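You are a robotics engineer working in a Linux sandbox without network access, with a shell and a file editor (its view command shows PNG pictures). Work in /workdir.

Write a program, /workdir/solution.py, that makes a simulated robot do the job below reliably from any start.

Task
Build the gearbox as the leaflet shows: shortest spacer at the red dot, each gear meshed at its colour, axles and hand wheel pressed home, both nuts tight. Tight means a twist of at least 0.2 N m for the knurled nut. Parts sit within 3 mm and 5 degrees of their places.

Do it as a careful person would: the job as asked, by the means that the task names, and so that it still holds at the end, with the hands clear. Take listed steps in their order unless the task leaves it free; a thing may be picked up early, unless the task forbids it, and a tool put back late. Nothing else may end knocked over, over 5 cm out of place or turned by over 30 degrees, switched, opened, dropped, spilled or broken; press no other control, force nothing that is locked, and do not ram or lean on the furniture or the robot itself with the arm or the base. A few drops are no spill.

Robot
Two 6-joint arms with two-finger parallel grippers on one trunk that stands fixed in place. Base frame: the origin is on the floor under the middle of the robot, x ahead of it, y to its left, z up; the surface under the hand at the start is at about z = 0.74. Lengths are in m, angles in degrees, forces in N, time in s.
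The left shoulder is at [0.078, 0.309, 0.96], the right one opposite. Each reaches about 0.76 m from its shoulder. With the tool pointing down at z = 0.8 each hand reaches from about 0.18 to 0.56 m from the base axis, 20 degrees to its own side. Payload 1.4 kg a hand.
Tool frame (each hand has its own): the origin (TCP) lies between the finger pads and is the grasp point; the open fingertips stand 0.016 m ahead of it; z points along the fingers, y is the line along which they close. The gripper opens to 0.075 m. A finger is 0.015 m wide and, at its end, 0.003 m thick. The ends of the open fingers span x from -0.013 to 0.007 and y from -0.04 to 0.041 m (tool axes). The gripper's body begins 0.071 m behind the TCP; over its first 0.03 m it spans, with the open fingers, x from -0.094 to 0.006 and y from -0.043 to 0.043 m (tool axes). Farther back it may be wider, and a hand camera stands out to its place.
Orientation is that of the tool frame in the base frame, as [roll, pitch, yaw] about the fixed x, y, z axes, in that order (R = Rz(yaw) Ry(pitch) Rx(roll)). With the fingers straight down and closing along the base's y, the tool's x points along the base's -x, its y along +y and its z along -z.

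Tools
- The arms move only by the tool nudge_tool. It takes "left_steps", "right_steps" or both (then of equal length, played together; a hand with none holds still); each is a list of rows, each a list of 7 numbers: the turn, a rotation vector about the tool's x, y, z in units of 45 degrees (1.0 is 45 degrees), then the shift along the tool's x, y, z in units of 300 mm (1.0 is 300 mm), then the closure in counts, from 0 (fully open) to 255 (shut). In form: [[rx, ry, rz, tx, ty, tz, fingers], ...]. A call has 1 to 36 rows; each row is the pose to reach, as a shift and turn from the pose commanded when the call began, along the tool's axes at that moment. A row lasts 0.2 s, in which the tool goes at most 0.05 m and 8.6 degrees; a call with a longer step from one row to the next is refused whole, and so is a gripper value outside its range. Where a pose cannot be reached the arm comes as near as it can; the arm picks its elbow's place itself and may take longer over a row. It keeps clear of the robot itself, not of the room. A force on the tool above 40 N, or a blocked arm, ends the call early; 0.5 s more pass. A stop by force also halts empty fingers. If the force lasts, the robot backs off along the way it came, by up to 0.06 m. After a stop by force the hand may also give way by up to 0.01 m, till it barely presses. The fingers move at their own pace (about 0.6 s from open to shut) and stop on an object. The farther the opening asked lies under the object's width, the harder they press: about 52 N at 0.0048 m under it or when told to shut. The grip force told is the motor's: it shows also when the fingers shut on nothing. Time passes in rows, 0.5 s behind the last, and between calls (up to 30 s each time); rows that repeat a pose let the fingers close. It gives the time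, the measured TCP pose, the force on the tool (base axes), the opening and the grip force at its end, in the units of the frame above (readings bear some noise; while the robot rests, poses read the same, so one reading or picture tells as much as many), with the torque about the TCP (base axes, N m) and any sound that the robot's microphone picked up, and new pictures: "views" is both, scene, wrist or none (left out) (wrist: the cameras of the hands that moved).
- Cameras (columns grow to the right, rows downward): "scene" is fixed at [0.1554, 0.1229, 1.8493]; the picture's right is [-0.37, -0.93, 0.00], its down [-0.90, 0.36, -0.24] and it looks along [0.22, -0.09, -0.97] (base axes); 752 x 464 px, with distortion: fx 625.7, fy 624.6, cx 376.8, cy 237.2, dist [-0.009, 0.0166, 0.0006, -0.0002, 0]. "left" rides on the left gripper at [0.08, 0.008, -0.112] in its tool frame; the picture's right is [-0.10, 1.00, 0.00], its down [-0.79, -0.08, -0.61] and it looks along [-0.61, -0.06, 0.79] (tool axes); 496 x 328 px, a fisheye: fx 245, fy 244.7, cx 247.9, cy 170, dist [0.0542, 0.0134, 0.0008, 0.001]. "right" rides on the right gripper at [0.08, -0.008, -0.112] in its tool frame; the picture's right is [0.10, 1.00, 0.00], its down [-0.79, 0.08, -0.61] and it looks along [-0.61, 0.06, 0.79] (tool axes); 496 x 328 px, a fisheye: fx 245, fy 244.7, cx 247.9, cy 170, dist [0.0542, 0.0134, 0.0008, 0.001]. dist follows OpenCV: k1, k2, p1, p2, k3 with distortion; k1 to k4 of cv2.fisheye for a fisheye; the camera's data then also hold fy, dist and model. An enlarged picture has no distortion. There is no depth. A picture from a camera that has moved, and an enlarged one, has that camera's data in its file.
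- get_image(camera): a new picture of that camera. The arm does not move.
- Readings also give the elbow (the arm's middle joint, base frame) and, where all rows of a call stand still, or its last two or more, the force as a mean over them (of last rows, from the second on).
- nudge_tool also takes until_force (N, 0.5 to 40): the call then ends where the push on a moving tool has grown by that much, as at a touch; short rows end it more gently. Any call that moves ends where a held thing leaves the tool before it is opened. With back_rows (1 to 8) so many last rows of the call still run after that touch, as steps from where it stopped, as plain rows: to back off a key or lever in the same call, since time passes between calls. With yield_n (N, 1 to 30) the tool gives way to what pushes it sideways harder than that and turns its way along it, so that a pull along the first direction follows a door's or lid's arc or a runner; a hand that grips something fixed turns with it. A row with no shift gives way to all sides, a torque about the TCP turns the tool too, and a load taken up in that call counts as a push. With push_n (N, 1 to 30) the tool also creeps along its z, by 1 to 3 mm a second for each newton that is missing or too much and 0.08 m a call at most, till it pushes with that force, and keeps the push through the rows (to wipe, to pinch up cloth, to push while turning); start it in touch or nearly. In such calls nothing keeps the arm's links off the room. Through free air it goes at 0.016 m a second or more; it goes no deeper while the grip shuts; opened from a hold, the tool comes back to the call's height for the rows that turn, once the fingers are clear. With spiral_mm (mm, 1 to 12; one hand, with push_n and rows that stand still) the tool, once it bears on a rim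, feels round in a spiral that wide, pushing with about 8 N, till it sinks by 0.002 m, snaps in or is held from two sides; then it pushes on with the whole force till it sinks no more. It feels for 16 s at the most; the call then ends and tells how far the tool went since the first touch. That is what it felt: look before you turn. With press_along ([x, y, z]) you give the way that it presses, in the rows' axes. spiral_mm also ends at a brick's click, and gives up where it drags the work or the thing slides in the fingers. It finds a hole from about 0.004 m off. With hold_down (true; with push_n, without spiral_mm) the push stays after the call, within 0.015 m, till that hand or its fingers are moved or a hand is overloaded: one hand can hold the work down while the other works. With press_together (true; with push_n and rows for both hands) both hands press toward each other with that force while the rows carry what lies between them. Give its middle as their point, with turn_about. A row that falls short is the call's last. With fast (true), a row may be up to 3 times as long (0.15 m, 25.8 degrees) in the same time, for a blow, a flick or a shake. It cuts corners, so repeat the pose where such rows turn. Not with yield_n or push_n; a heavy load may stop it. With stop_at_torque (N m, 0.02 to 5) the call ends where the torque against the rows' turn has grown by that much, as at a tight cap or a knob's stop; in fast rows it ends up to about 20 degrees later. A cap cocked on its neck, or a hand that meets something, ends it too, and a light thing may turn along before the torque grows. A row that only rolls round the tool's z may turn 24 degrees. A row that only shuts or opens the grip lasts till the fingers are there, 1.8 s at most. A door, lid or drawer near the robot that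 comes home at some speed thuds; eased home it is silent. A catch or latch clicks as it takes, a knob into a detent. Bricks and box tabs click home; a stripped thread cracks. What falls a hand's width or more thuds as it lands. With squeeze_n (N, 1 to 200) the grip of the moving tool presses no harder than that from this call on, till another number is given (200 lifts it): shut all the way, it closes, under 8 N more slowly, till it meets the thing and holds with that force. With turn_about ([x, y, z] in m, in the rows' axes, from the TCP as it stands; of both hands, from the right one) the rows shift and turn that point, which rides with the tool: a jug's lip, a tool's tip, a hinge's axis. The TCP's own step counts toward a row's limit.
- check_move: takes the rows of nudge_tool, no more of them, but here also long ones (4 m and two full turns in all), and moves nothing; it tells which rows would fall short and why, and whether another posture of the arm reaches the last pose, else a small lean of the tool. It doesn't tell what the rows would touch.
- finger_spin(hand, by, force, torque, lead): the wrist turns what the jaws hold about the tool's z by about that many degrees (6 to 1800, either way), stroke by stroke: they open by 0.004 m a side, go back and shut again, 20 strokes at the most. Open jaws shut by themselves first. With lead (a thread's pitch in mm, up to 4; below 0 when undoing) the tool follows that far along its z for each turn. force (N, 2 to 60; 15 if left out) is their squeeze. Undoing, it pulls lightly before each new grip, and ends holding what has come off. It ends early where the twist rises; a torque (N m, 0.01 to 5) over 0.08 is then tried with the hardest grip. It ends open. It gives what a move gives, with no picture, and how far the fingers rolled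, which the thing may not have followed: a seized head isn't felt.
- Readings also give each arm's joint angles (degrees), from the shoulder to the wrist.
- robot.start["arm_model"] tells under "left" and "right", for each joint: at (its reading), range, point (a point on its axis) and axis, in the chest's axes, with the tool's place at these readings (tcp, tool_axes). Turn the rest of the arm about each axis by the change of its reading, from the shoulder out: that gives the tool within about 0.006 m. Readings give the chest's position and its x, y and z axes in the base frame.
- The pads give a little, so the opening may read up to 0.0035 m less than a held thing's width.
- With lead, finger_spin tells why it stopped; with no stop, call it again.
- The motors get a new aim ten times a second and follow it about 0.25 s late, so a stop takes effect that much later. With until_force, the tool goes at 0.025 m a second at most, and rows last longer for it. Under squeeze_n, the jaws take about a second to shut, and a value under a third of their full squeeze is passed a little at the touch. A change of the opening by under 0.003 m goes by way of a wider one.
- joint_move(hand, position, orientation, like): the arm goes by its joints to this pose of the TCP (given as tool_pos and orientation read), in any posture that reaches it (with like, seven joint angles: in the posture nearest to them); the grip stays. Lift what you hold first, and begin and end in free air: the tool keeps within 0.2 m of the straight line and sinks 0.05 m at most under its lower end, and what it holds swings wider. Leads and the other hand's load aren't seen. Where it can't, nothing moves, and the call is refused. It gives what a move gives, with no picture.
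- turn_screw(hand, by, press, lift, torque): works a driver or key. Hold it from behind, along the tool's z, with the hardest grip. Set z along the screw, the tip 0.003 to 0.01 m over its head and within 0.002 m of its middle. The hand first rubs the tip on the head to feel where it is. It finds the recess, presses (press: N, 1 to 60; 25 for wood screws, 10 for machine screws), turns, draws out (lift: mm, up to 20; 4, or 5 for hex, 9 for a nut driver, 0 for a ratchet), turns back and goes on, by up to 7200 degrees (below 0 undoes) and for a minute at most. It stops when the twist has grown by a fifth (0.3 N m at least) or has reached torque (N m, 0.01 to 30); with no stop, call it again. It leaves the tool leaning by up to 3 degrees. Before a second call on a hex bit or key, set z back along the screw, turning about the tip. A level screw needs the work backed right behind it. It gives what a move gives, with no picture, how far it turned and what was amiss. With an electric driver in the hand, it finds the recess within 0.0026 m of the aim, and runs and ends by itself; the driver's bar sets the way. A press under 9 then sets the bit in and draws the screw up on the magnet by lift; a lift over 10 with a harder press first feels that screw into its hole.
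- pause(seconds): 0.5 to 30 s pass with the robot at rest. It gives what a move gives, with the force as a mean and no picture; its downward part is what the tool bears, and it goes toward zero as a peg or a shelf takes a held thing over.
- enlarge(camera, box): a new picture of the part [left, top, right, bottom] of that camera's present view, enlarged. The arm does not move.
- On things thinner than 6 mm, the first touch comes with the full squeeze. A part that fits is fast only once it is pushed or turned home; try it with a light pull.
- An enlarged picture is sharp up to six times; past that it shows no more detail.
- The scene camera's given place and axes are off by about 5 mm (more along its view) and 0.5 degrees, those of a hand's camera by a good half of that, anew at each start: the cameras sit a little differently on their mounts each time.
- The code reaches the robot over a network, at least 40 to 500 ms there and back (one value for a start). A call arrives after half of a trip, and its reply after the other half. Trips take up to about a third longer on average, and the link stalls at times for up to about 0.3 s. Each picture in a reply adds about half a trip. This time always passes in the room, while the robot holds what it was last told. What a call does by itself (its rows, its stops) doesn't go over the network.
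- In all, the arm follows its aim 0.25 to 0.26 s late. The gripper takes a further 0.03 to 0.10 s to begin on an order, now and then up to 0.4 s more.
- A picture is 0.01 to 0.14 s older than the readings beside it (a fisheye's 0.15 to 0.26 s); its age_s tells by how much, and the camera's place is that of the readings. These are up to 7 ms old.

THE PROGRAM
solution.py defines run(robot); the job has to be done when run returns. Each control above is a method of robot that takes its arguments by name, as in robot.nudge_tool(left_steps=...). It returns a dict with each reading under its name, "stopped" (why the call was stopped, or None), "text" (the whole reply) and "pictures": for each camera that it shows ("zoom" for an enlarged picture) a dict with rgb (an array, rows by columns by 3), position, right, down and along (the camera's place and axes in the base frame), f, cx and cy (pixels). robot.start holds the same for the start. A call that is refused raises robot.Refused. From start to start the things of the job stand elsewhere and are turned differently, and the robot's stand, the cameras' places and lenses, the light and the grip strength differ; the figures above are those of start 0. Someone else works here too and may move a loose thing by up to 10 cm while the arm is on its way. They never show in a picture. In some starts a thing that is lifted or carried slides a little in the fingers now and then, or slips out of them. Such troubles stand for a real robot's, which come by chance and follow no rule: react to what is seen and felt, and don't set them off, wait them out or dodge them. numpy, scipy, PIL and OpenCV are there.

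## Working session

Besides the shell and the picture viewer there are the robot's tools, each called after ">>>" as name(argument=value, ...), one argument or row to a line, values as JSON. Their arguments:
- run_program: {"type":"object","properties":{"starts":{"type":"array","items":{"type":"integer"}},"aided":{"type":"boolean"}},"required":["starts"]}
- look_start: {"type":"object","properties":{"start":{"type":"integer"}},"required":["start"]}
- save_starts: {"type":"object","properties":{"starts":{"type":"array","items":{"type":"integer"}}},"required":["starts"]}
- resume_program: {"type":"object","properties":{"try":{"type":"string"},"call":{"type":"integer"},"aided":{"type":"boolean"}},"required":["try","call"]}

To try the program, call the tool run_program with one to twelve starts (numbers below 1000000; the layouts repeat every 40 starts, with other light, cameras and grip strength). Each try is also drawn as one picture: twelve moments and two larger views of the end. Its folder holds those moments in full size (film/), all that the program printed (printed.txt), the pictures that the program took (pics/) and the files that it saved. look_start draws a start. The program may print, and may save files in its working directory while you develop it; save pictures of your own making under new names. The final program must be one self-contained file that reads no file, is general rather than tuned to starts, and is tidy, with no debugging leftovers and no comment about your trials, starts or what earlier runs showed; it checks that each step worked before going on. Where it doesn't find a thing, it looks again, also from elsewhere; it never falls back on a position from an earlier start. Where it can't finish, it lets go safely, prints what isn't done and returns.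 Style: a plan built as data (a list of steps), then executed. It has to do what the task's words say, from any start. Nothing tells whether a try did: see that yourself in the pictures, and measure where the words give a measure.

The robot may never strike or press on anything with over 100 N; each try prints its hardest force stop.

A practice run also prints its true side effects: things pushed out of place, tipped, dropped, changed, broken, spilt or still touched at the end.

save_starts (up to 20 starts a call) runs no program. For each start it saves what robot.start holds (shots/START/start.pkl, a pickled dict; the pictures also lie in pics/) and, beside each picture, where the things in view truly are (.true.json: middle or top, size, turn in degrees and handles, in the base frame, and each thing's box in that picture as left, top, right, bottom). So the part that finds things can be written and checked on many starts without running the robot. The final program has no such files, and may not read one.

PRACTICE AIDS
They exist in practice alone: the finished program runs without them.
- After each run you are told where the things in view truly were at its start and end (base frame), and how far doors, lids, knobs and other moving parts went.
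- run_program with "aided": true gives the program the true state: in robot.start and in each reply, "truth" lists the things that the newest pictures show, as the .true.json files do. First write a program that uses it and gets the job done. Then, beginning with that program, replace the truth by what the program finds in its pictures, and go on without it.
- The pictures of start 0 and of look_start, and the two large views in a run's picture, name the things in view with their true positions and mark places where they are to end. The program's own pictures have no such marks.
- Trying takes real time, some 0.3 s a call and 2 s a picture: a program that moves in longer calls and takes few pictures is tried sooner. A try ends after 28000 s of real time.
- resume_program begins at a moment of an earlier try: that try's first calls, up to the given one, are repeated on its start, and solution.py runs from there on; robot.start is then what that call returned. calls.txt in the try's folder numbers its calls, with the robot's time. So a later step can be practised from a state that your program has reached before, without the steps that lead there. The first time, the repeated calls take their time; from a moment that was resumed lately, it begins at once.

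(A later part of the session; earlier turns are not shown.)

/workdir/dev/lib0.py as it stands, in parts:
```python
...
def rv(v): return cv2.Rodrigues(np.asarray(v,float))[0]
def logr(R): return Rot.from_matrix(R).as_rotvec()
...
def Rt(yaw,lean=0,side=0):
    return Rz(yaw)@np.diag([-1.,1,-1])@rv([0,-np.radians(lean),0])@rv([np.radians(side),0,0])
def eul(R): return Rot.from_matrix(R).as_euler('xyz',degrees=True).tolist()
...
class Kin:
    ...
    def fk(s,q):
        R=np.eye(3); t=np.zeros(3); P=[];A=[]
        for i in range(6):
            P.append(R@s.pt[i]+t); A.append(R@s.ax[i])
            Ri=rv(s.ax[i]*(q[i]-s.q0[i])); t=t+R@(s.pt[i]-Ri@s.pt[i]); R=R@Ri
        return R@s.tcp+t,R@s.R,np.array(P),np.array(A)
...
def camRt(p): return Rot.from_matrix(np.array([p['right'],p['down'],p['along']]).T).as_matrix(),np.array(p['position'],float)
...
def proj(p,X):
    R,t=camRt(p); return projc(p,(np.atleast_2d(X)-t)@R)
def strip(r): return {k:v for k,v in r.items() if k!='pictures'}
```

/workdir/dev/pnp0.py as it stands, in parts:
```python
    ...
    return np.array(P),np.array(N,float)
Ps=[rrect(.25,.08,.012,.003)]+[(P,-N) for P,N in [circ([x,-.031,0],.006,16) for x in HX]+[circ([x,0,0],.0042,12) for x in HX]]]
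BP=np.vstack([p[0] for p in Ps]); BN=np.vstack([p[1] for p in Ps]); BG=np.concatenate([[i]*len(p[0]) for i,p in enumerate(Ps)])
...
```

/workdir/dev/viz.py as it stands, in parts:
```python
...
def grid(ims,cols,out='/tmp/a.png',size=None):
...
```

```bash
cd /workdir/dev; sed -i 's/for x in HX\]\]\]$/for x in HX]]/' pnp0.py; python3 pnp0.py
```

```text
left 0.96 0.07 [-0.24 -3.33 -1.01] [-8.5 -4.9 -7.4] [26.9, 2.8, 0.0, 114.3, 54.9, 99.0, 41.2]
left 0.99 0.05 [-0.94 -3.38 -1.17] [-7.3 -7.4 -7.4] [47.6, 30.4, 0.0, 81.3, 68.8, 88.6, -19.9]
left 0.98 0.08 [ 0.9  -3.73 -0.85] [-4.8 -3.7  1. ] [13.2, 31.1, 0.0, 72.7, 63.3, 78.3, -56.8]
left 0.97 0.05 [ 0.05 -3.54 -1.12] [-7.8 -5.4 -7.2] [27.4, 19.4, 0.0, 91.2, 66.3, 88.5, -2.6]
left 0.98 0.06 [-0.55 -3.14 -0.96] [-8.2 -5.  -8.4] [35.0, 18.8, 0.0, 95.9, 64.4, 100.9, 29.9]
left 0.99 0.07 [-0.27 -3.66 -0.84] [-6.5 -8.2  0. ] [37.3, 17.4, 0.0, 85.1, 63.9, 85.3, -57.0]
left 0.97 0.07 [ 0.56 -3.46 -1.01] [-9.2 -1.9 -8.2] [6.6, 11.7, 0.0, 110.3, 59.4, 92.6, 27.9]
left 0.98 0.06 [ 1.   -3.49 -0.43] [-6.3 -2.1 -3.1] [11.2, 3.3, 0.0, 115.3, 38.7, 88.4, -16.4]
right 0.99 0.05 [-3.49 -0.97 -0.57] [ 4.3 -5.6 -3.5] [50.9, 27.4, 0.0, 89.6, 49.6, 104.5, 17.8]
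right 0.98 0.06 [-3.69  1.56 -0.67] [ 4.4 -1.7  1.6] [19.9, 34.5, 0.0, 74.8, 60.4, 68.4, -43.2]
right 0.99 0.07 [-3.74  1.49 -0.61] [ 4.5 -0.6  2.2] [20.2, 46.9, 0.0, 51.2, 74.8, 70.8, -51.5]
right 0.98 0.07 [-4.32  0.08 -0.64] [ 4.2 -2.   1.2] [40.3, 31.5, 0.0, 68.2, 70.0, 73.8, -46.3]
right 0.99 0.05 [-4.45 -0.64 -0.47] [ 5.3 -2.   0.9] [49.9, 30.1, 0.0, 78.0, 64.7, 79.9, -45.3]
right 0.99 0.06 [-4.    1.3  -0.68] [ 4.5 -2.   0.5] [24.1, 8.5, 0.0, 104.5, 57.1, 69.0, -82.1]
right 0.99 0.08 [-4.32  0.   -0.5 ] [ 5.  -2.8  0.8] [41.7, 36.5, 0.0, 69.4, 66.6, 71.5, -38.6]
right 0.97 0.04 [-4.21 -0.64 -0.24] [5.  3.  1.5] [46.5, 26.8, 0.0, 82.2, 70.1, 92.7, -82.8]
139
0 [-0.    -0.005  0.007]
1 [0.012 0.063 0.115]
2 [0.012 0.075 0.143]
3 [-0.013  0.075  0.08 ]
4 [-0.022  0.08   0.08 ]
5 [ 0.067 -0.005  0.273]
6 [ 0.045 -0.004  0.272]
7 [ 0.023 -0.002  0.255]
8 [-0.014  0.007  0.256]
[-0.09 -0.18 -0.07 -0.1  -0.19 -0.08 -0.09 -0.15 -0.06 -0.11 -0.18 -0.07]
```

```bash
cd /workdir/dev; cat > em0.py <<'E'
from lib0 import *
from scipy.optimize import least_squares
np.set_printoptions(precision=2,suppress=True,linewidth=200)
O=pickle.load(open('pnp.pkl','rb'))
def feats(o):
    K=o['K']; q=np.radians(o['r'][o['h']+'_joint angles'])[J]
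    p,R,P,A=K.fk(q)
    com=[P[1],(P[1]+P[2])/2,(P[2]+P[3])/2,(P[3]+P[4])/2,P[5],p+R@[-0.044,0,-0.1]]; m=[0.1,1.2,0.9,0.45,0.35,0.7]
    tau=np.array([sum(m[j]*9.81*np.cross(com[j]-P[i],[0,0,-1])@A[i] for j in range(i,6)) for i in range(6)])
    return q,P,A,tau
for s in (0,18,12):
  for h in ('left','right'):
    L=[o for o in O if o['s']==s and o['h']==h]; F=[feats(o) for o in L]
    def res(x,prior=True):
        out=[]
        for o,(q,P,A,tau) in zip(L,F):
            K=o['K']; dq=x[:6]+x[6:12]*tau
            p0,R0,_,_=K.fk(q); p1,R1,_,_=K.fk(q+dq)
            dR=R1@R0.T; R=dR@o['R0']@rv(x[12:15]); t=p1+dR@(o['t0']-p0)+R1@x[15:18]+x[18:21]
            out.append(np.r_[np.degrees(logr(o['R']@R.T))/.05,(o['t']-t)/.0003])
        if not prior: return np.array(out)*np.r_[[.05]*3,[.3]*3]
        return np.r_[np.ravel(out),x[:6]/.05,x[6:12]/.02,x[12:15]/.005,x[15:18]/.003,x[18:21]/.003]
    r=least_squares(res,np.zeros(21)); x=r.x; E=res(x,False)
    print(s,h,len(L),'off',np.degrees(x[:6]),'c',np.degrees(x[6:12]),'cam',np.degrees(x[12:15]),x[15:18]*1e3,'w',x[18:]*1e3,'\n    rms',E.std(0))
    if s==0:
        for o,(q,P,A,tau),e in list(zip(L,F,E))[:14]:
            Jm=np.vstack([A.T,np.cross(A,o['t']-P).T]); print('      ',np.degrees(np.linalg.solve(Jm,np.r_[np.radians(e[:3]),e[3:]/1e3])),tau,np.degrees(q).round())
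E
python3 em0.py
```

```text
0 left 26 off [-0.03 -0.51  0.4  -3.44  1.39 -1.14] c [-0.    0.03 -0.05  0.45 -0.51 -0.02] cam [ 0.27 -0.03  0.04] [ 0.54  0.04 -1.29] w [-15.07  -4.91  -2.86] 
    rms [0.22 0.07 0.1  0.4  0.62 0.64]
       [ 0.11 -0.11 -0.05  0.02 -0.27  0.05] [ 0.    5.87  4.84  0.07  0.07 -0.  ] [  6.   8. 104.  68.  82.  33.]
       [-0.22 -0.01 -0.21  0.17 -0.23 -0.05] [0.   8.77 5.18 0.35 0.13 0.  ] [  7.  28.  77.  66.  76. -71.]
       [ 0.03 -0.01  0.12 -0.17 -0.17 -0.09] [ 0.    5.37  4.99  0.29 -0.09  0.  ] [ 27.   3. 114.  55.  99.  41.]
       [-0.    0.1  -0.31  0.27 -0.13 -0.03] [ 0.   10.17  5.09  0.34  0.01  0.  ] [ 20.  41.  53.  76.  89. -41.]
       [-0.1   0.06 -0.28  0.2  -0.21 -0.01] [0.   8.24 5.04 0.22 0.01 0.  ] [ 14.  24.  80.  70.  89. -42.]
       [ 0.05  0.09  0.25 -0.12  0.34  0.03] [ 0.    8.79  4.85  0.07  0.01 -0.  ] [ 48.  30.  81.  69.  89. -20.]
       [-0.14 -0.02  0.08 -0.08  0.06 -0.14] [0.   6.38 4.95 0.33 0.01 0.  ] [ 29.  11. 110.  50.  89.  67.]
       [-0.18 -0.05 -0.04 -0.04 -0.33 -0.03] [0.   4.89 5.13 0.33 0.07 0.  ] [  7.  -2. 111.  62.  83. -50.]
       [ 0.04  0.03 -0.29  0.23 -0.1  -0.06] [0.   9.26 5.24 0.42 0.11 0.  ] [ 13.  31.  73.  63.  78. -57.]
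       [-0.28 -0.08  0.15 -0.23 -0.14 -0.07] [ 0.    8.01  4.63 -0.16 -0.02  0.  ] [29. 26. 85. 78. 92. 76.]
       [ 0.19 -0.02  0.12 -0.06  0.09  0.28] [ 0.    7.5   4.62 -0.12 -0.05  0.  ] [34. 22. 93. 73. 95. 79.]
       [ 0.23 -0.01  0.01  0.06  0.17  0.15] [0.   7.54 4.96 0.17 0.01 0.  ] [27. 19. 91. 66. 88. -3.]
       [-0.03 -0.05  0.03 -0.08  0.06  0.13] [ 0.    7.86  4.76 -0.06  0.03 -0.  ] [ 31.  24.  81.  81.  87. -46.]
       [ 0.11  0.07  0.12 -0.02  0.29  0.02] [ 0.    8.37  5.04  0.23 -0.    0.  ] [41. 25. 84. 66. 90. 15.]
0 right 22 off [ 0.98  0.53 -2.46  2.04  3.36  1.07] c [ 0.   -0.01  0.49 -0.02  0.49  0.01] cam [-0.12  0.06  0.15] [-1.12 -3.39 -1.68] w [ 8.25 -0.79 -5.08] 
    rms [0.21 0.07 0.14 0.41 0.4  0.99]
       [-0.06 -0.06  0.27 -0.2  -0.   -0.24] [ 0.    8.7   5.13  0.43 -0.14 -0.  ] [ 51.  27.  90.  50. 104.  18.]
       [-0.15  0.04 -0.24  0.    0.03  0.08] [0.   8.73 4.85 0.07 0.15 0.  ] [ 30.  30.  82.  69.  75. -70.]
       [-0.1   0.06  0.17 -0.07  0.03 -0.08] [ 0.    8.77  5.12  0.33 -0.04 -0.  ] [50. 28. 83. 60. 94. 11.]
       [-0.05 -0.08 -0.31  0.18 -0.15  0.04] [0.   9.55 5.15 0.35 0.21 0.  ] [ 20.  34.  75.  60.  68. -43.]
       [ 0.13  0.09  0.62 -0.27  0.18  0.13] [ 0.    9.62  4.99  0.23 -0.05 -0.  ] [ 62.  37.  58.  80.  95. -27.]
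       [-0.02  0.03  0.24 -0.15  0.11 -0.16] [ 0.    7.21  5.3   0.5  -0.01 -0.  ] [ 55.  14.  94.  56.  91. -26.]
       [-0.07 -0.02 -0.4   0.22 -0.16  0.13] [ 0.   10.74  5.07  0.27  0.19  0.  ] [ 20.  47.  51.  75.  71. -52.]
       [ 0.04  0.23 -0.35  0.16  0.08  0.14] [0.   9.29 4.85 0.04 0.2  0.  ] [ 33.  35.  72.  75.  70. -83.]
       [-0.08 -0.18  0.06 -0.09 -0.19  0.09] [0.   8.31 5.01 0.24 0.03 0.  ] [27. 25. 88. 62. 87.  4.]
       [ 0.14 -0.05 -0.    0.04  0.19  0.12] [0.   9.22 5.16 0.35 0.16 0.  ] [ 40.  32.  68.  70.  74. -46.]
       [ 0.04  0.01 -0.03  0.03 -0.11 -0.18] [0.   8.34 5.22 0.5  0.05 0.  ] [39. 24. 92. 49. 85. -3.]
       [-0.11  0.1  -0.57  0.32 -0.31  0.14] [ 0.    9.78  5.    0.26  0.02 -0.  ] [ 25.  38.  55.  80.  88. -66.]
       [0.05 0.22 0.01 0.1  0.24 0.01] [0.   8.98 5.09 0.27 0.1  0.  ] [ 50.  30.  78.  65.  80. -45.]
       [ 0.1  -0.01  0.14 -0.08 -0.05 -0.05] [ 0.    9.77  5.17  0.35 -0.09 -0.  ] [43. 36. 70. 64. 99. 16.]
18 left 24 off [-0.3  -0.58  0.35 -3.4  -1.33 -1.06] c [ 0.    0.05 -0.1   0.54  0.88  0.01] cam [-0.07 -0.12 -0.08] [-1.13  0.88 -3.8 ] w [-15.05   2.44  -4.18] 
    rms [0.15 0.12 0.11 0.69 0.46 0.73]
18 right 25 off [-0.18 -0.08 -1.31 -2.46  0.45 -0.81] c [-0.    0.02  0.29  0.24  0.51  0.  ] cam [ 0.39 -0.36 -0.28] [-2.98 -1.67  0.91] w [-10.53   1.73  -1.9 ] 
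    rms [0.09 0.08 0.09 0.59 0.37 0.36]
12 left 19 off [ 0.41 -0.01 -0.97  2.27  2.93 -5.63] c [-0.    0.04  0.21  0.25  1.02 -0.  ] cam [-0.15 -0.08  0.08] [-2.04 -2.33  4.78] w [ 7.12 -7.94 -3.  ] 
    rms [0.1  0.07 0.11 0.51 0.7  0.63]
12 right 23 off [ 0.37 -1.36  0.43 -3.57  0.43  1.25] c [-0.    0.06  0.01  0.51 -0.3   0.03] cam [ 0.53 -0.14 -0.15] [0.47 4.31 0.61] w [-11.88  -1.19  -6.86] 
    rms [0.14 0.15 0.14 0.8  0.78 0.62]
```

```bash
cd /workdir/dev; cat > em1.py <<'E'
from lib0 import *
from scipy.optimize import least_squares
np.set_printoptions(precision=2,suppress=True,linewidth=200)
O=pickle.load(open('pnp.pkl','rb'))
def feats(o):
    K=o['K']; q=np.radians(o['r'][o['h']+'_joint angles'])[J]
    p,R,P,A=K.fk(q)
    com=[P[1],(P[1]+P[2])/2,(P[2]+P[3])/2,(P[3]+P[4])/2,P[5],p+R@[-0.044,0,-0.1]]; m=[0.1,1.2,0.9,0.45,0.35,0.7]
    tau=np.array([sum(m[j]*9.81*np.cross(com[j]-P[i],[0,0,-1])@A[i] for j in range(i,6)) for i in range(6)])
    return q,P,A,tau
import sys
for name,wr,ll in (('world rot',.03,1e-6),('links',1e-6,.005),('both',.03,.005)):
 print(name)
 for s in (0,18,12):
  for h in ('left','right'):
    L=[o for o in O if o['s']==s and o['h']==h]; F=[feats(o) for o in L]
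    def res(x,prior=True):
        out=[]
        for o,(q,P,A,tau) in zip(L,F):
            K=o['K']; dq=x[:6]+x[6:12]*tau
            p0,R0,_,_=K.fk(q); p1,R1,P1,A1=K.fk(q+dq)
            dR=R1@R0.T; R=dR@o['R0']@rv(x[12:15]); t=p1+dR@(o['t0']-p0)+R1@x[15:18]
            u=lambda v:v/np.linalg.norm(v)
            t=t+x[24]*u(P1[2]-P1[1])+x[25]*u(P1[3]-P1[2])+x[26]*A1[1]+x[27]*np.cross(A1[1],[0,0,1])
            W=rv(x[21:24]); R=W@R; t=W@(t-P[0])+P[0]+x[18:21]
            out.append(np.r_[np.degrees(logr(o['R']@R.T))/.05,(o['t']-t)/.0003])
        if not prior: return np.array(out)*np.r_[[.05]*3,[.3]*3]
        return np.r_[np.ravel(out),x[:6]/.05,x[6:12]/.02,x[12:15]/.005,x[15:18]/.003,x[18:21]/.01,x[21:24]/wr,x[24:]/ll]
    r=least_squares(res,np.zeros(28)); x=r.x; E=res(x,False)
    print(s,h[0],'off',np.degrees(x[:6]),'c',np.degrees(x[7:11]),'cam',np.degrees(x[12:15]),x[15:18]*1e3,'w',x[18:21]*1e3,np.degrees(x[21:24]),x[24:]*1e3,'\n    rms',E.std(0))
E
python3 em1.py
```

```text
world rot
0 l off [-0.08  0.33  0.2  -3.36  0.84 -1.17] c [0.04 0.01 0.56 1.12] cam [ 0.23 -0.02  0.02] [ 0.63  0.02 -0.31] w [-13.34  -4.5   -2.81] [ 0.04 -1.17  0.03] [-0.  0. -0.  0.] 
    rms [0.08 0.05 0.09 0.35 0.53 0.24]
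0 r off [ 0.72  0.81 -0.81  2.23  2.54  1.18] c [0.02 0.16 0.42 1.54] cam [-0.19  0.13  0.21] [-0.45 -3.66 -0.32] w [11.13 -1.23 -6.03] [-0.11 -1.26  0.26] [ 0.  0. -0.  0.] 
    rms [0.05 0.06 0.08 0.28 0.33 0.25]
18 l off [-0.29  0.13 -0.21 -3.53 -1.81 -1.1 ] c [0.03 0.05 0.37 1.36] cam [-0.   -0.18 -0.15] [-1.19  0.82 -3.61] w [-14.05   3.07  -3.66] [ 0.12 -0.85  0.1 ] [-0. -0.  0.  0.] 
    rms [0.06 0.11 0.09 0.71 0.43 0.27]
18 r off [-0.14  0.35 -1.05 -2.39  0.15 -0.77] c [0.03 0.24 0.28 1.2 ] cam [ 0.39 -0.33 -0.26] [-3.   -1.71  1.34] w [-9.47  1.54 -2.27] [ 0.07 -0.66 -0.05] [-0.  0.  0.  0.] 
    rms [0.05 0.08 0.08 0.58 0.34 0.26]
12 l off [ 0.26  0.39 -1.05  2.3   2.65 -5.67] c [0.04 0.22 0.2  1.4 ] cam [-0.12 -0.11  0.04] [-2.12 -2.22  4.45] w [ 7.62 -7.72 -3.59] [ 0.   -0.49 -0.09] [-0. -0. -0. -0.] 
    rms [0.06 0.07 0.11 0.5  0.68 0.44]
12 r off [ 0.29 -1.    0.38 -3.55  0.    1.35] c [0.06 0.03 0.51 0.21] cam [ 0.53 -0.09 -0.12] [0.62 4.31 1.08] w [-10.71  -2.12  -6.79] [-0.19 -0.57  0.1 ] [-0.  0. -0.  0.] 
    rms [0.12 0.15 0.11 0.74 0.76 0.54]
links
0 l off [-0.16 -0.98  0.55 -3.6   1.35 -1.26] c [ 0.06  0.01  0.5  -0.49] cam [ 0.26 -0.02  0.06] [ 0.48 -0.   -0.82] w [-16.06  -4.19  -0.7 ] [ 0. -0.  0.] [-1.17  1.93 -1.04  0.78] 
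    rms [0.21 0.07 0.1  0.39 0.57 0.61]
0 r off [ 0.85  0.17 -1.93  2.08  3.38  0.94] c [-0.    0.42  0.1   0.53] cam [-0.14  0.09  0.18] [-1.12 -3.31 -1.44] w [ 8.46 -1.44 -5.43] [-0. -0.  0.] [-0.42 -0.57  1.56  1.99] 
    rms [0.21 0.06 0.14 0.41 0.42 0.98]
18 l off [-0.3  -0.56  0.2  -3.73 -1.35 -1.06] c [ 0.06 -0.02  0.49  0.84] cam [-0.07 -0.11 -0.08] [-1.21  0.89 -4.  ] w [-15.78   2.13  -1.55] [ 0. -0.  0.] [-1.07  2.09  0.62 -1.53] 
    rms [0.14 0.13 0.11 0.67 0.45 0.71]
18 r off [-0.21 -0.04 -1.2  -2.72  0.45 -0.84] c [0.03 0.3  0.25 0.52] cam [ 0.38 -0.36 -0.28] [-3.1  -1.58  0.93] w [-10.69   1.11   0.51] [-0. -0. -0.] [-1.08  1.33  0.63 -0.74] 
    rms [0.09 0.08 0.09 0.59 0.37 0.34]
12 l off [ 0.34  0.34 -2.16  2.51  2.93 -5.71] c [0.04 0.34 0.13 1.13] cam [-0.15 -0.08  0.07] [-2.17 -2.23  4.63] w [ 7.99 -7.8  -3.98] [ 0. -0. -0.] [ 0.88  3.29 -1.27 -5.68] 
    rms [0.11 0.07 0.11 0.49 0.66 0.54]
12 r off [ 0.33 -1.64  0.86 -3.92  0.42  1.21] c [ 0.08  0.03  0.56 -0.28] cam [ 0.53 -0.13 -0.15] [0.31 4.4  1.26] w [-12.92  -2.31  -3.2 ] [-0. -0.  0.] [-1.39  2.59  0.64  0.06] 
    rms [0.14 0.15 0.14 0.81 0.7  0.57]
both
0 l off [-0.12  0.07  0.4  -3.52  0.84 -1.22] c [0.05 0.03 0.59 1.09] cam [ 0.22 -0.02  0.03] [ 0.61 -0.   -0.18] w [-13.82  -4.25  -1.26] [ 0.04 -1.14  0.04] [-0.89  0.73 -0.41  0.7 ] 
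    rms [0.07 0.05 0.09 0.35 0.52 0.21]
0 r off [ 0.78  0.69 -0.65  2.33  2.51  1.26] c [0.03 0.12 0.46 1.52] cam [-0.19  0.12  0.2 ] [-0.36 -3.73 -0.02] w [10.66 -1.14 -6.65] [-0.13 -1.26  0.28] [ 0.34  0.08 -0.96  0.34] 
    rms [0.05 0.06 0.08 0.27 0.32 0.25]
18 l off [-0.27 -0.01  0.45 -3.82 -1.82 -1.07] c [ 0.04 -0.01  0.44  1.35] cam [-0.   -0.18 -0.15] [-1.2   0.84 -3.79] w [-14.4    2.58  -1.87] [ 0.15 -0.85  0.1 ] [-1.22 -1.39  0.78  2.44] 
    rms [0.06 0.11 0.09 0.69 0.44 0.24]
18 r off [-0.15  0.39 -0.85 -2.67  0.16 -0.77] c [0.03 0.24 0.3  1.2 ] cam [ 0.39 -0.33 -0.26] [-3.08 -1.67  1.17] w [-9.48  1.45  0.04] [ 0.08 -0.66 -0.05] [-1.12  0.88  0.09 -0.6 ] 
    rms [0.05 0.07 0.08 0.56 0.34 0.25]
12 l off [ 0.21  0.81 -1.98  2.59  2.69 -5.76] c [0.03 0.3  0.05 1.54] cam [-0.12 -0.13  0.01] [-2.24 -2.18  4.1 ] w [ 8.91 -7.75 -5.51] [-0.06 -0.52 -0.07] [ 1.09  1.23 -1.47 -3.81] 
    rms [0.06 0.07 0.11 0.47 0.65 0.41]
12 r off [ 0.3  -1.35  0.94 -3.94  0.01  1.36] c [0.07 0.03 0.57 0.12] cam [ 0.53 -0.09 -0.13] [0.54 4.32 1.65] w [-11.94  -2.56  -3.13] [-0.22 -0.51  0.11] [-1.51  1.34 -0.32  1.22] 
    rms [0.12 0.15 0.11 0.75 0.68 0.52]
```

```bash
cd /workdir
cat > solution.py <<'E'
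import sys; sys.path.insert(0,'/workdir/dev')
from lib0 import *
def run(robot):
    log=[]
    sc=robot.start['pictures']['scene']
    for yaw,lean,g in ((0,0,0),(0,0,255),(90,0,255),(90,0,0),(-90,0,0),(-90,70,0),(-90,70,255)):
        p=np.array([0.36,-0.33,1.0]) if lean==0 else np.array([0.35,-0.50,1.12])
        if lean: lean=100
        R=Rt(yaw,lean)
        try: r=robot.joint_move(hand='right',position=p.tolist(),orientation=eul(R))
        except robot.Refused as e: print(e); continue
        r=robot.nudge_tool(right_steps=[[0,0,0,0,0,0,g]])
        c=p+R@[-.0,0,-.06]; uv=proj(sc,c)[0]; w=.13*sc['f']/np.linalg.norm(c-sc['position'])
        z=robot.enlarge(camera='scene',box=[int(max(0,v)) for v in (uv[0]-w,uv[1]-w*.7,uv[0]+w,uv[1]+w*.7)])
        log.append(dict(r=strip(r),z=z['pictures']['zoom']))
    robot.joint_move(hand='right',position=[.36,-.03,.95],orientation=eul(Rt(0)))
    robot.joint_move(hand='left',position=[.36,.16,1.03],orientation=eul(Rt(-90,60)))
    for yaw,lean,g in ((0,0,0),(0,0,255),(90,0,255),(90,0,0),(45,0,0),(-45,0,0),(90,88,0),(90,88,255)):
        try: robot.joint_move(hand='right',position=[.36,-.03 if not lean else .05,.95 if not lean else .99],orientation=eul(Rt(yaw,lean)))
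        except robot.Refused as e: print(e); continue
        r=robot.nudge_tool(right_steps=[[0,0,0,0,0,0,g]])
        z=robot.enlarge(camera='left',box=[138,40,358,260])
        log.append(dict(r=strip(r),z=z['pictures']['zoom']))
    pickle.dump(dict(start=robot.start,log=log),open('log.pkl','wb'))
E
```

```text
(no output)
```

>>> run_program(
  starts=[9],
)

```text
start 9: the program ran to its end; ended at 33 s after 43 calls; force stops 0; side effects: none; picture: runs/005_start9/film.png
truly, at the start (base frame, m): gearbox base middle [0.504, 0.106, 0.792], turned -87.0 degrees; shortest spacer middle [0.5, 0.356, 0.75], turned -116.0 degrees; red gearbox gear middle [0.405, -0.19, 0.755], turned -94.0 degrees; short spacer middle [0.541, 0.547, 0.752], turned -67.0 degrees; blue gearbox gear middle [0.475, -0.275, 0.755], turned -94.0 degrees; long spacer middle [0.437, 0.308, 0.762], turned 180.0 degrees; green gearbox gear middle [0.374, 0.042, 0.751], turned 24.0 degrees; longest spacer middle [0.486, 0.408, 0.768], turned -90.0 degrees; orange gearbox gear middle [0.508, -0.191, 0.761], turned -146.0 degrees; gearbox pillar middle [0.582, 0.15, 0.771], turned 11.0 degrees; gearbox pillar middle [0.584, -0.169, 0.775], turned -78.0 degrees; gearbox bridge middle [0.401, 0.383, 0.759], turned -90.0 degrees; steel axle middle [0.556, 0.463, 0.788], turned -90.0 degrees; steel axle middle [0.556, 0.408, 0.788], turned -90.0 degrees; steel axle middle [0.556, 0.353, 0.788], turned -90.0 degrees; steel axle middle [0.556, 0.298, 0.788], turned -90.0 degrees
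truly, at the end (base frame, m): gearbox base middle [0.504, 0.106, 0.792], turned -87.0 degrees; shortest spacer middle [0.5, 0.356, 0.75], turned -116.0 degrees; red gearbox gear middle [0.405, -0.19, 0.755], turned -94.0 degrees; short spacer middle [0.541, 0.547, 0.752], turned -67.0 degrees; blue gearbox gear middle [0.475, -0.275, 0.755], turned -94.0 degrees; long spacer middle [0.437, 0.308, 0.762], turned 180.0 degrees; green gearbox gear middle [0.374, 0.042, 0.751], turned 24.0 degrees; longest spacer middle [0.486, 0.408, 0.768], turned -90.0 degrees; orange gearbox gear middle [0.508, -0.191, 0.761], turned -146.0 degrees; gearbox pillar middle [0.582, 0.15, 0.771], turned 11.0 degrees; gearbox pillar middle [0.584, -0.169, 0.775], turned -78.0 degrees; gearbox bridge middle [0.401, 0.383, 0.759], turned -90.0 degrees; steel axle middle [0.556, 0.463, 0.788], turned -90.0 degrees; steel axle middle [0.556, 0.408, 0.788], turned -90.0 degrees; steel axle middle [0.556, 0.353, 0.788], turned -90.0 degrees; steel axle middle [0.556, 0.298, 0.788], turned -90.0 degrees
it found no way there; nothing moved
it found no way there; nothing moved
```

```bash
cd /workdir/dev; python3 - <<'E'
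from lib0 import *; from viz import *
D=pickle.load(open('../runs/005_start9/log.pkl','rb'))
grid([l['z']['rgb'] for l in D['log'] if l['z']['rgb'].shape[1]==496],4)
grid([l['z']['rgb'] for l in D['log'] if l['z']['rgb'].shape[1]!=496],3,'/tmp/b.png',600)
E
```

```text
(no output)
```

View /tmp/a.png

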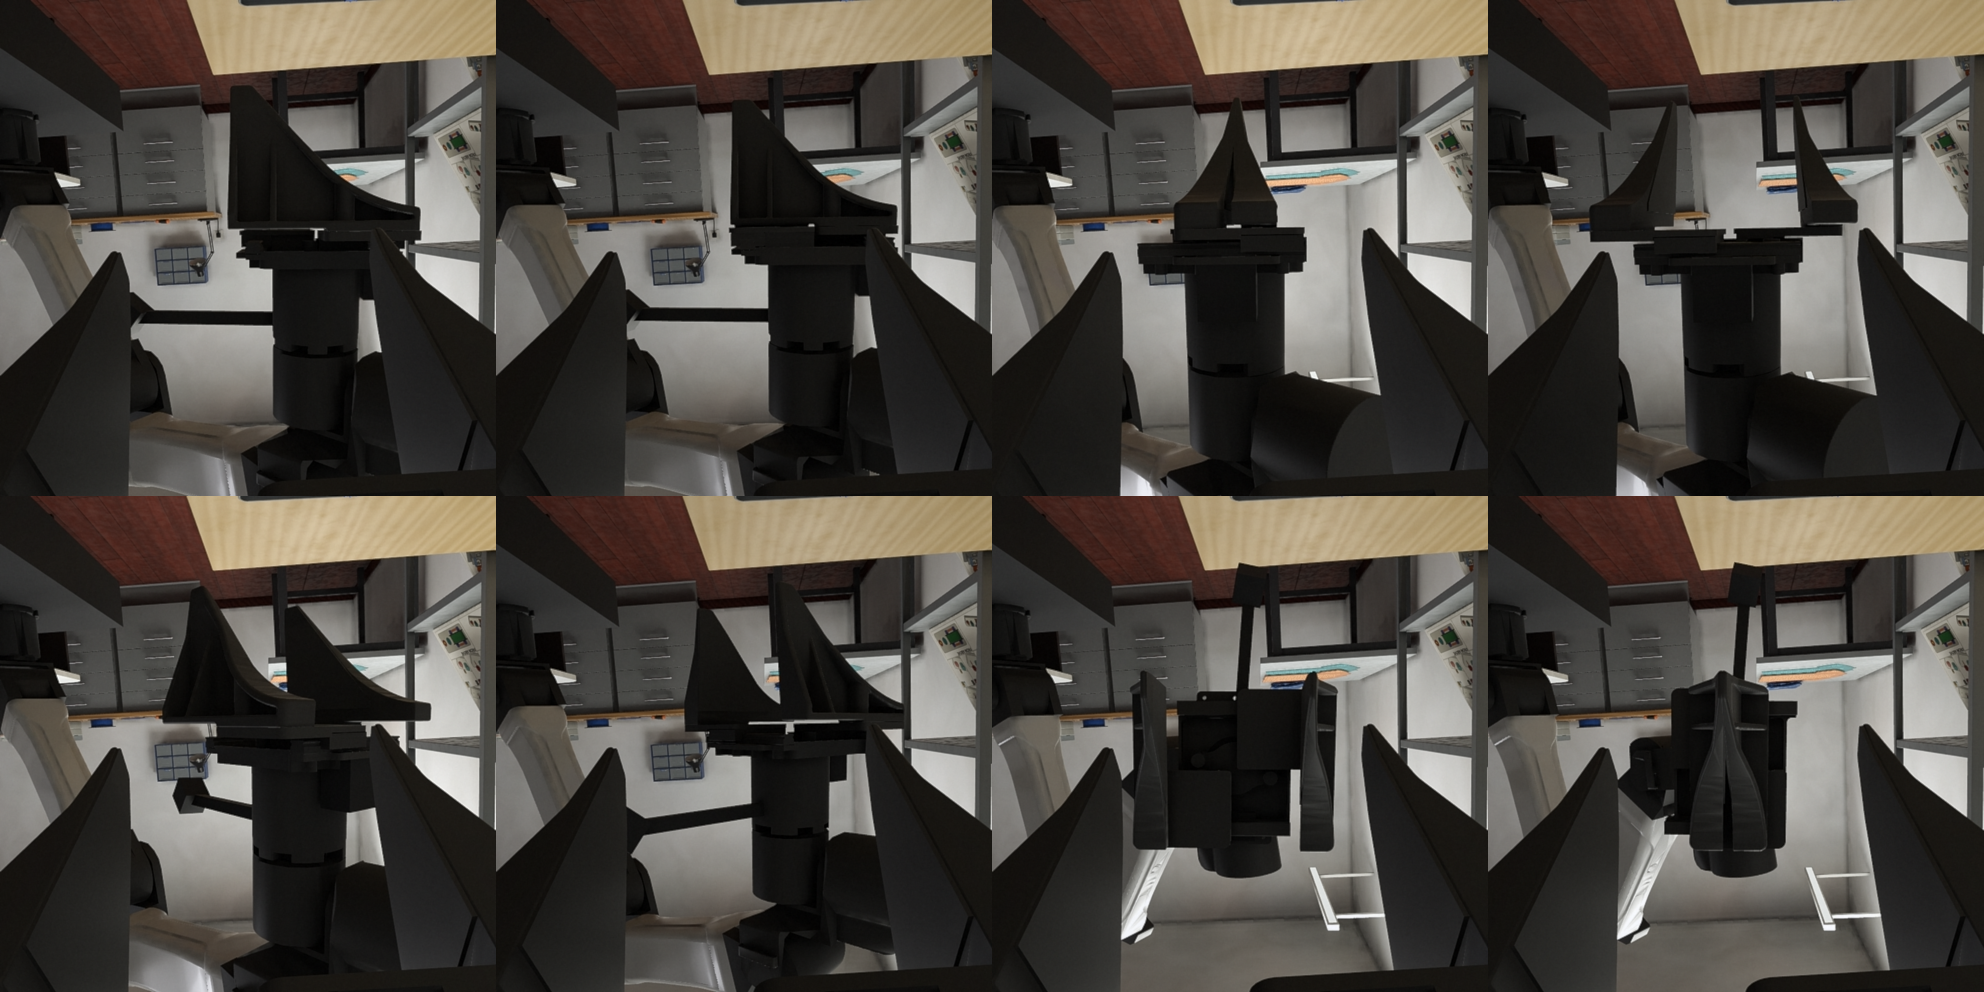

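```bash
cd /workdir/dev; cat > em2.py <<'E'
from lib0 import *
from scipy.optimize import least_squares
np.set_printoptions(precision=2,suppress=True,linewidth=200)
O=pickle.load(open('pnp.pkl','rb'))
prev={}
for s in (0,18,12):
    D=pickle.load(open(f'../runs/004_start{s}/log.pkl','rb'))['log']
    for a,b in zip(D[:1]+D,D): prev[s,b['r']['time']]=np.radians(a['r'][b['h']+'_joint angles'])[J]
def feats(o):
    K=o['K']; q=np.radians(o['r'][o['h']+'_joint angles'])[J]
    p,R,P,A=K.fk(q)
    com=[P[1],(P[1]+P[2])/2,(P[2]+P[3])/2,(P[3]+P[4])/2,P[5],p+R@[-0.044,0,-0.1]]; m=[0.1,1.2,0.9,0.45,0.35,0.7]
    M=np.array([sum(m[j]*9.81*np.cross(com[j]-P[i],[0,0,-1]) for j in range(i,6)) for i in range(6)])
    return q,P,A,(M*A).sum(1),M[0],np.sign(q-prev[o['s'],o['r']['time']])
for name,pr in (('dirback',[.005]*6+[1e-7]*14),('gravback',[1e-7]*6+[.005]*2+[1e-7]*12),('ripple',[1e-7]*8+[.01]*12),('dir+grav',[.005]*8+[1e-7]*12)):
 print(name)
 for s in (0,18,12):
  for h in ('left','right'):
    L=[o for o in O if o['s']==s and o['h']==h]; F=[feats(o) for o in L]
    def res(x,prior=True):
        out=[]
        for o,(q,P,A,tau,M,sg) in zip(L,F):
            K=o['K']; dq=x[:6]+x[6:12]*tau+x[24:30]*sg+x[32:38]*np.sin(q-K.q0)+x[38:44]*(np.cos(q-K.q0)-1)
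            dq[3:5]+=x[30:32]*np.tanh(tau[3:5]/.05)
            p0,R0,_,_=K.fk(q); p1,R1,P1,A1=K.fk(q+dq)
            dR=R1@R0.T; R=dR@o['R0']@rv(x[12:15]); t=p1+dR@(o['t0']-p0)+R1@x[15:18]
            W=rv(x[21:24]); R=W@R; t=W@(t-P[0])+P[0]+x[18:21]
            out.append(np.r_[np.degrees(logr(o['R']@R.T))/.05,(o['t']-t)/.0003])
        if not prior: return np.array(out)*np.r_[[.05]*3,[.3]*3]
        return np.r_[np.ravel(out),x[:6]/.05,x[6:12]/.02,x[12:15]/.005,x[15:18]/.003,x[18:21]/.01,x[21:24]/.03,x[24:]/pr]
    r=least_squares(res,np.zeros(44),max_nfev=5); x=r.x; E=res(x,False)
    print(s,h[0],'c',np.degrees(x[7:11]),np.degrees(x[22]).round(2),np.degrees(x[24:])[np.array(pr)>1e-6],'rms',E.std(0))
E
time python3 em2.py
```

```text
dirback
0 l c [ 0.04 -0.01  0.56  0.82] -1.31 [ 0.01 -0.01 -0.01 -0.01 -0.09 -0.03] rms [0.06 0.04 0.08 0.36 0.52 0.21]
0 r c [0.05 0.04 0.48 1.39] -1.26 [ 0.01 -0.05 -0.01 -0.02 -0.04 -0.03] rms [0.04 0.03 0.07 0.28 0.34 0.16]
18 l c [0.05 0.01 0.42 1.19] -0.84 [ 0.04 -0.02  0.    0.   -0.04 -0.04] rms [0.05 0.11 0.07 0.69 0.38 0.25]
18 r c [0.05 0.16 0.32 0.87] -0.53 [ 0.04 -0.03  0.   -0.   -0.04 -0.03] rms [0.04 0.07 0.06 0.55 0.35 0.26]
12 l c [0.05 0.32 0.14 1.04] -0.46 [ 0.   -0.05 -0.03 -0.01 -0.04 -0.08] rms [0.06 0.07 0.08 0.53 0.66 0.39]
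12 r c [ 0.08 -0.03  0.71 -0.14] -0.6 [ 0.02 -0.07 -0.04  0.03 -0.06 -0.03] rms [0.12 0.14 0.1  0.72 0.73 0.54]
gravback
0 l c [0.04 0.04 0.35 0.69] -1.17 [0.08 0.07] rms [0.07 0.04 0.09 0.33 0.55 0.24]
0 r c [0.02 0.16 0.42 1.65] -1.26 [-0.01 -0.02] rms [0.05 0.06 0.08 0.28 0.34 0.26]
18 l c [0.03 0.05 0.18 1.22] -0.83 [0.06 0.02] rms [0.06 0.11 0.09 0.71 0.43 0.27]
18 r c [0.03 0.24 0.17 0.9 ] -0.72 [0.06 0.05] rms [0.05 0.08 0.08 0.56 0.33 0.26]
12 l c [0.04 0.22 0.2  0.86] -0.49 [0.   0.06] rms [0.07 0.07 0.11 0.5  0.68 0.44]
12 r c [ 0.05 -0.07  0.09  0.28] -0.55 [ 0.17 -0.01] rms [0.12 0.14 0.11 0.75 0.76 0.54]
ripple
0 l c [ 0.09 -0.09  0.73  0.59] -1.15 [-0.18 -0.35  0.02  0.01 -0.29 -0.01 -0.4   0.43 -0.29  0.97  0.41 -0.02] rms [0.07 0.04 0.08 0.33 0.53 0.21]
0 r c [0.01 0.12 0.42 0.79] -1.24 [ 0.47  0.26 -0.05 -0.18 -0.33 -0.02  0.53  0.21  0.17  0.13 -0.22 -0.01] rms [0.05 0.05 0.06 0.27 0.29 0.25]
18 l c [-0.07  0.1   0.23  0.64] -0.86 [ 0.1   0.42 -0.25 -0.27 -0.42 -0.08 -1.11 -0.53 -0.15  0.13 -0.71  0.01] rms [0.06 0.1  0.06 0.65 0.43 0.22]
18 r c [0.08 0.1  0.49 0.5 ] -0.56 [-0.02 -0.48 -0.15  0.06 -0.26 -0.08 -0.93 -0.07  0.58  0.37 -0.18  0.03] rms [0.05 0.07 0.06 0.56 0.32 0.25]
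12 l c [-0.08  0.3   0.33  0.92] -0.5 [-0.89  0.85 -0.04  0.05 -0.3  -0.13 -0.55  0.19  0.01  0.35 -0.09  0.02] rms [0.07 0.06 0.09 0.51 0.65 0.44]
12 r c [ 0.04 -0.15  0.97  0.1 ] -0.51 [ 0.44 -0.3  -0.22  0.04 -0.06  0.06  0.38 -0.74  0.17  0.78  1.24 -0.03] rms [0.1  0.14 0.11 0.75 0.69 0.55]
dir+grav
0 l c [0.04 0.02 0.35 0.71] -1.3 [ 0.01 -0.02 -0.01  0.   -0.08 -0.03  0.09  0.02] rms [0.06 0.03 0.08 0.35 0.53 0.2 ]
0 r c [0.05 0.03 0.4  1.39] -1.26 [ 0.01 -0.05 -0.   -0.02 -0.04 -0.03  0.2   0.  ] rms [0.03 0.03 0.07 0.27 0.34 0.16]
18 l c [0.04 0.02 0.21 1.21] -0.83 [ 0.04 -0.02  0.   -0.   -0.04 -0.04  0.06  0.  ] rms [0.05 0.11 0.07 0.68 0.39 0.25]
18 r c [0.05 0.12 0.19 0.72] -0.56 [ 0.04 -0.03  0.01 -0.   -0.03 -0.03  0.07  0.03] rms [0.04 0.07 0.06 0.54 0.35 0.27]
12 l c [0.05 0.31 0.13 0.73] -0.46 [ 0.   -0.05 -0.02 -0.01 -0.04 -0.08  0.01  0.03] rms [0.06 0.07 0.08 0.52 0.66 0.39]
12 r c [ 0.08 -0.13  0.3   0.26] -0.56 [ 0.02 -0.08 -0.03  0.03 -0.07 -0.02  0.17 -0.08] rms [0.12 0.13 0.1  0.75 0.74 0.55]
real	0m35.916s
user	0m44.327s
sys	0m0.431s
```

```bash
cd /workdir; cat > solution.py <<'E'
import sys; sys.path.insert(0,'/workdir/dev')
from lib0 import *
def run(robot):
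    log=[]
    s0=abs(robot.start['right_tool_pos'][0]-.3395)<.002
    for h,sg in (('right',-1),('left',1)):
        robot.joint_move(hand=h,position=[0.28,sg*0.45,0.97],orientation=eul(Rt(0)))
    for h,sg in (('left',1),('right',-1)):
        robot.joint_move(hand=h,position=[0.42,sg*.56,.86],orientation=eul(Rt(sg*10,-15)))
        for g in (0,60,120,170,255):
            r=robot.nudge_tool(**{h+'_steps':[[0,0,0,0,0,0,g]]})
            r=robot.pause(seconds=.5)
            z=robot.enlarge(camera=h,box=[148,100,348,260])
            log.append(dict(h=h,g=g,r=strip(r),z=z['pictures']['zoom']))
            print(h,g,r[h+'_grip_width'],r[h+'_grasp_force'])
        robot.joint_move(hand=h,position=[0.28,sg*0.45,0.97],orientation=eul(Rt(0)))
    pickle.dump(dict(start=robot.start,log=log),open('log.pkl','wb'))
    if not s0: return
    np.set_printoptions(precision=2,suppress=True,linewidth=200)
    p=np.array([.42,.10,.90]); R=Rt(-30)
    robot.joint_move(hand='left',position=p.tolist(),orientation=eul(R))
    tm=np.array([.08,.0078,-.112]); z=-tm+[0,0,-.008]; 
    p0=robot.start['pictures']['left']; Rc,tc=camRt(p0); K=Kin(robot.start,'left'); Rm=K.R.T@Rc; tm=K.R.T@(tc-K.tcp); print(Rm.round(4).tolist(),tm.round(4).tolist())
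    c=np.zeros(3)
    def show(tag,r):
        Rc,tc=camRt(robot.get_image(camera='left')['pictures']['left']); R1=Rc@Rm.T; p1=tc-R1@tm
        print(tag,'err',R.T@(p1-p)*1e3-c,np.degrees(logr(R.T@R1)),R.T@r['left_ft_force'])
    show('0',robot.pause(seconds=.5))
    for d in [(.5,0,0)]*5+[(-.5,0,0)]*6+[(0,.5,0)]*4+[(0,-.5,0)]*5+[(0,0,2)]*3+[(.5,.5,0),(0,0,2),(-.5,-.5,0),(0,0,2),(0,0,10),(0,0,10),(0,0,-10),(0,0,-10),(0,0,0),(0,0,0)]:
        r=robot.nudge_tool(left_steps=[[0,0,0,d[0]/300,d[1]/300,d[2]/300,255]]); c+=d
        show(d,r)
    show('0',robot.pause(seconds=5))
E
```

```text
(no output)
```

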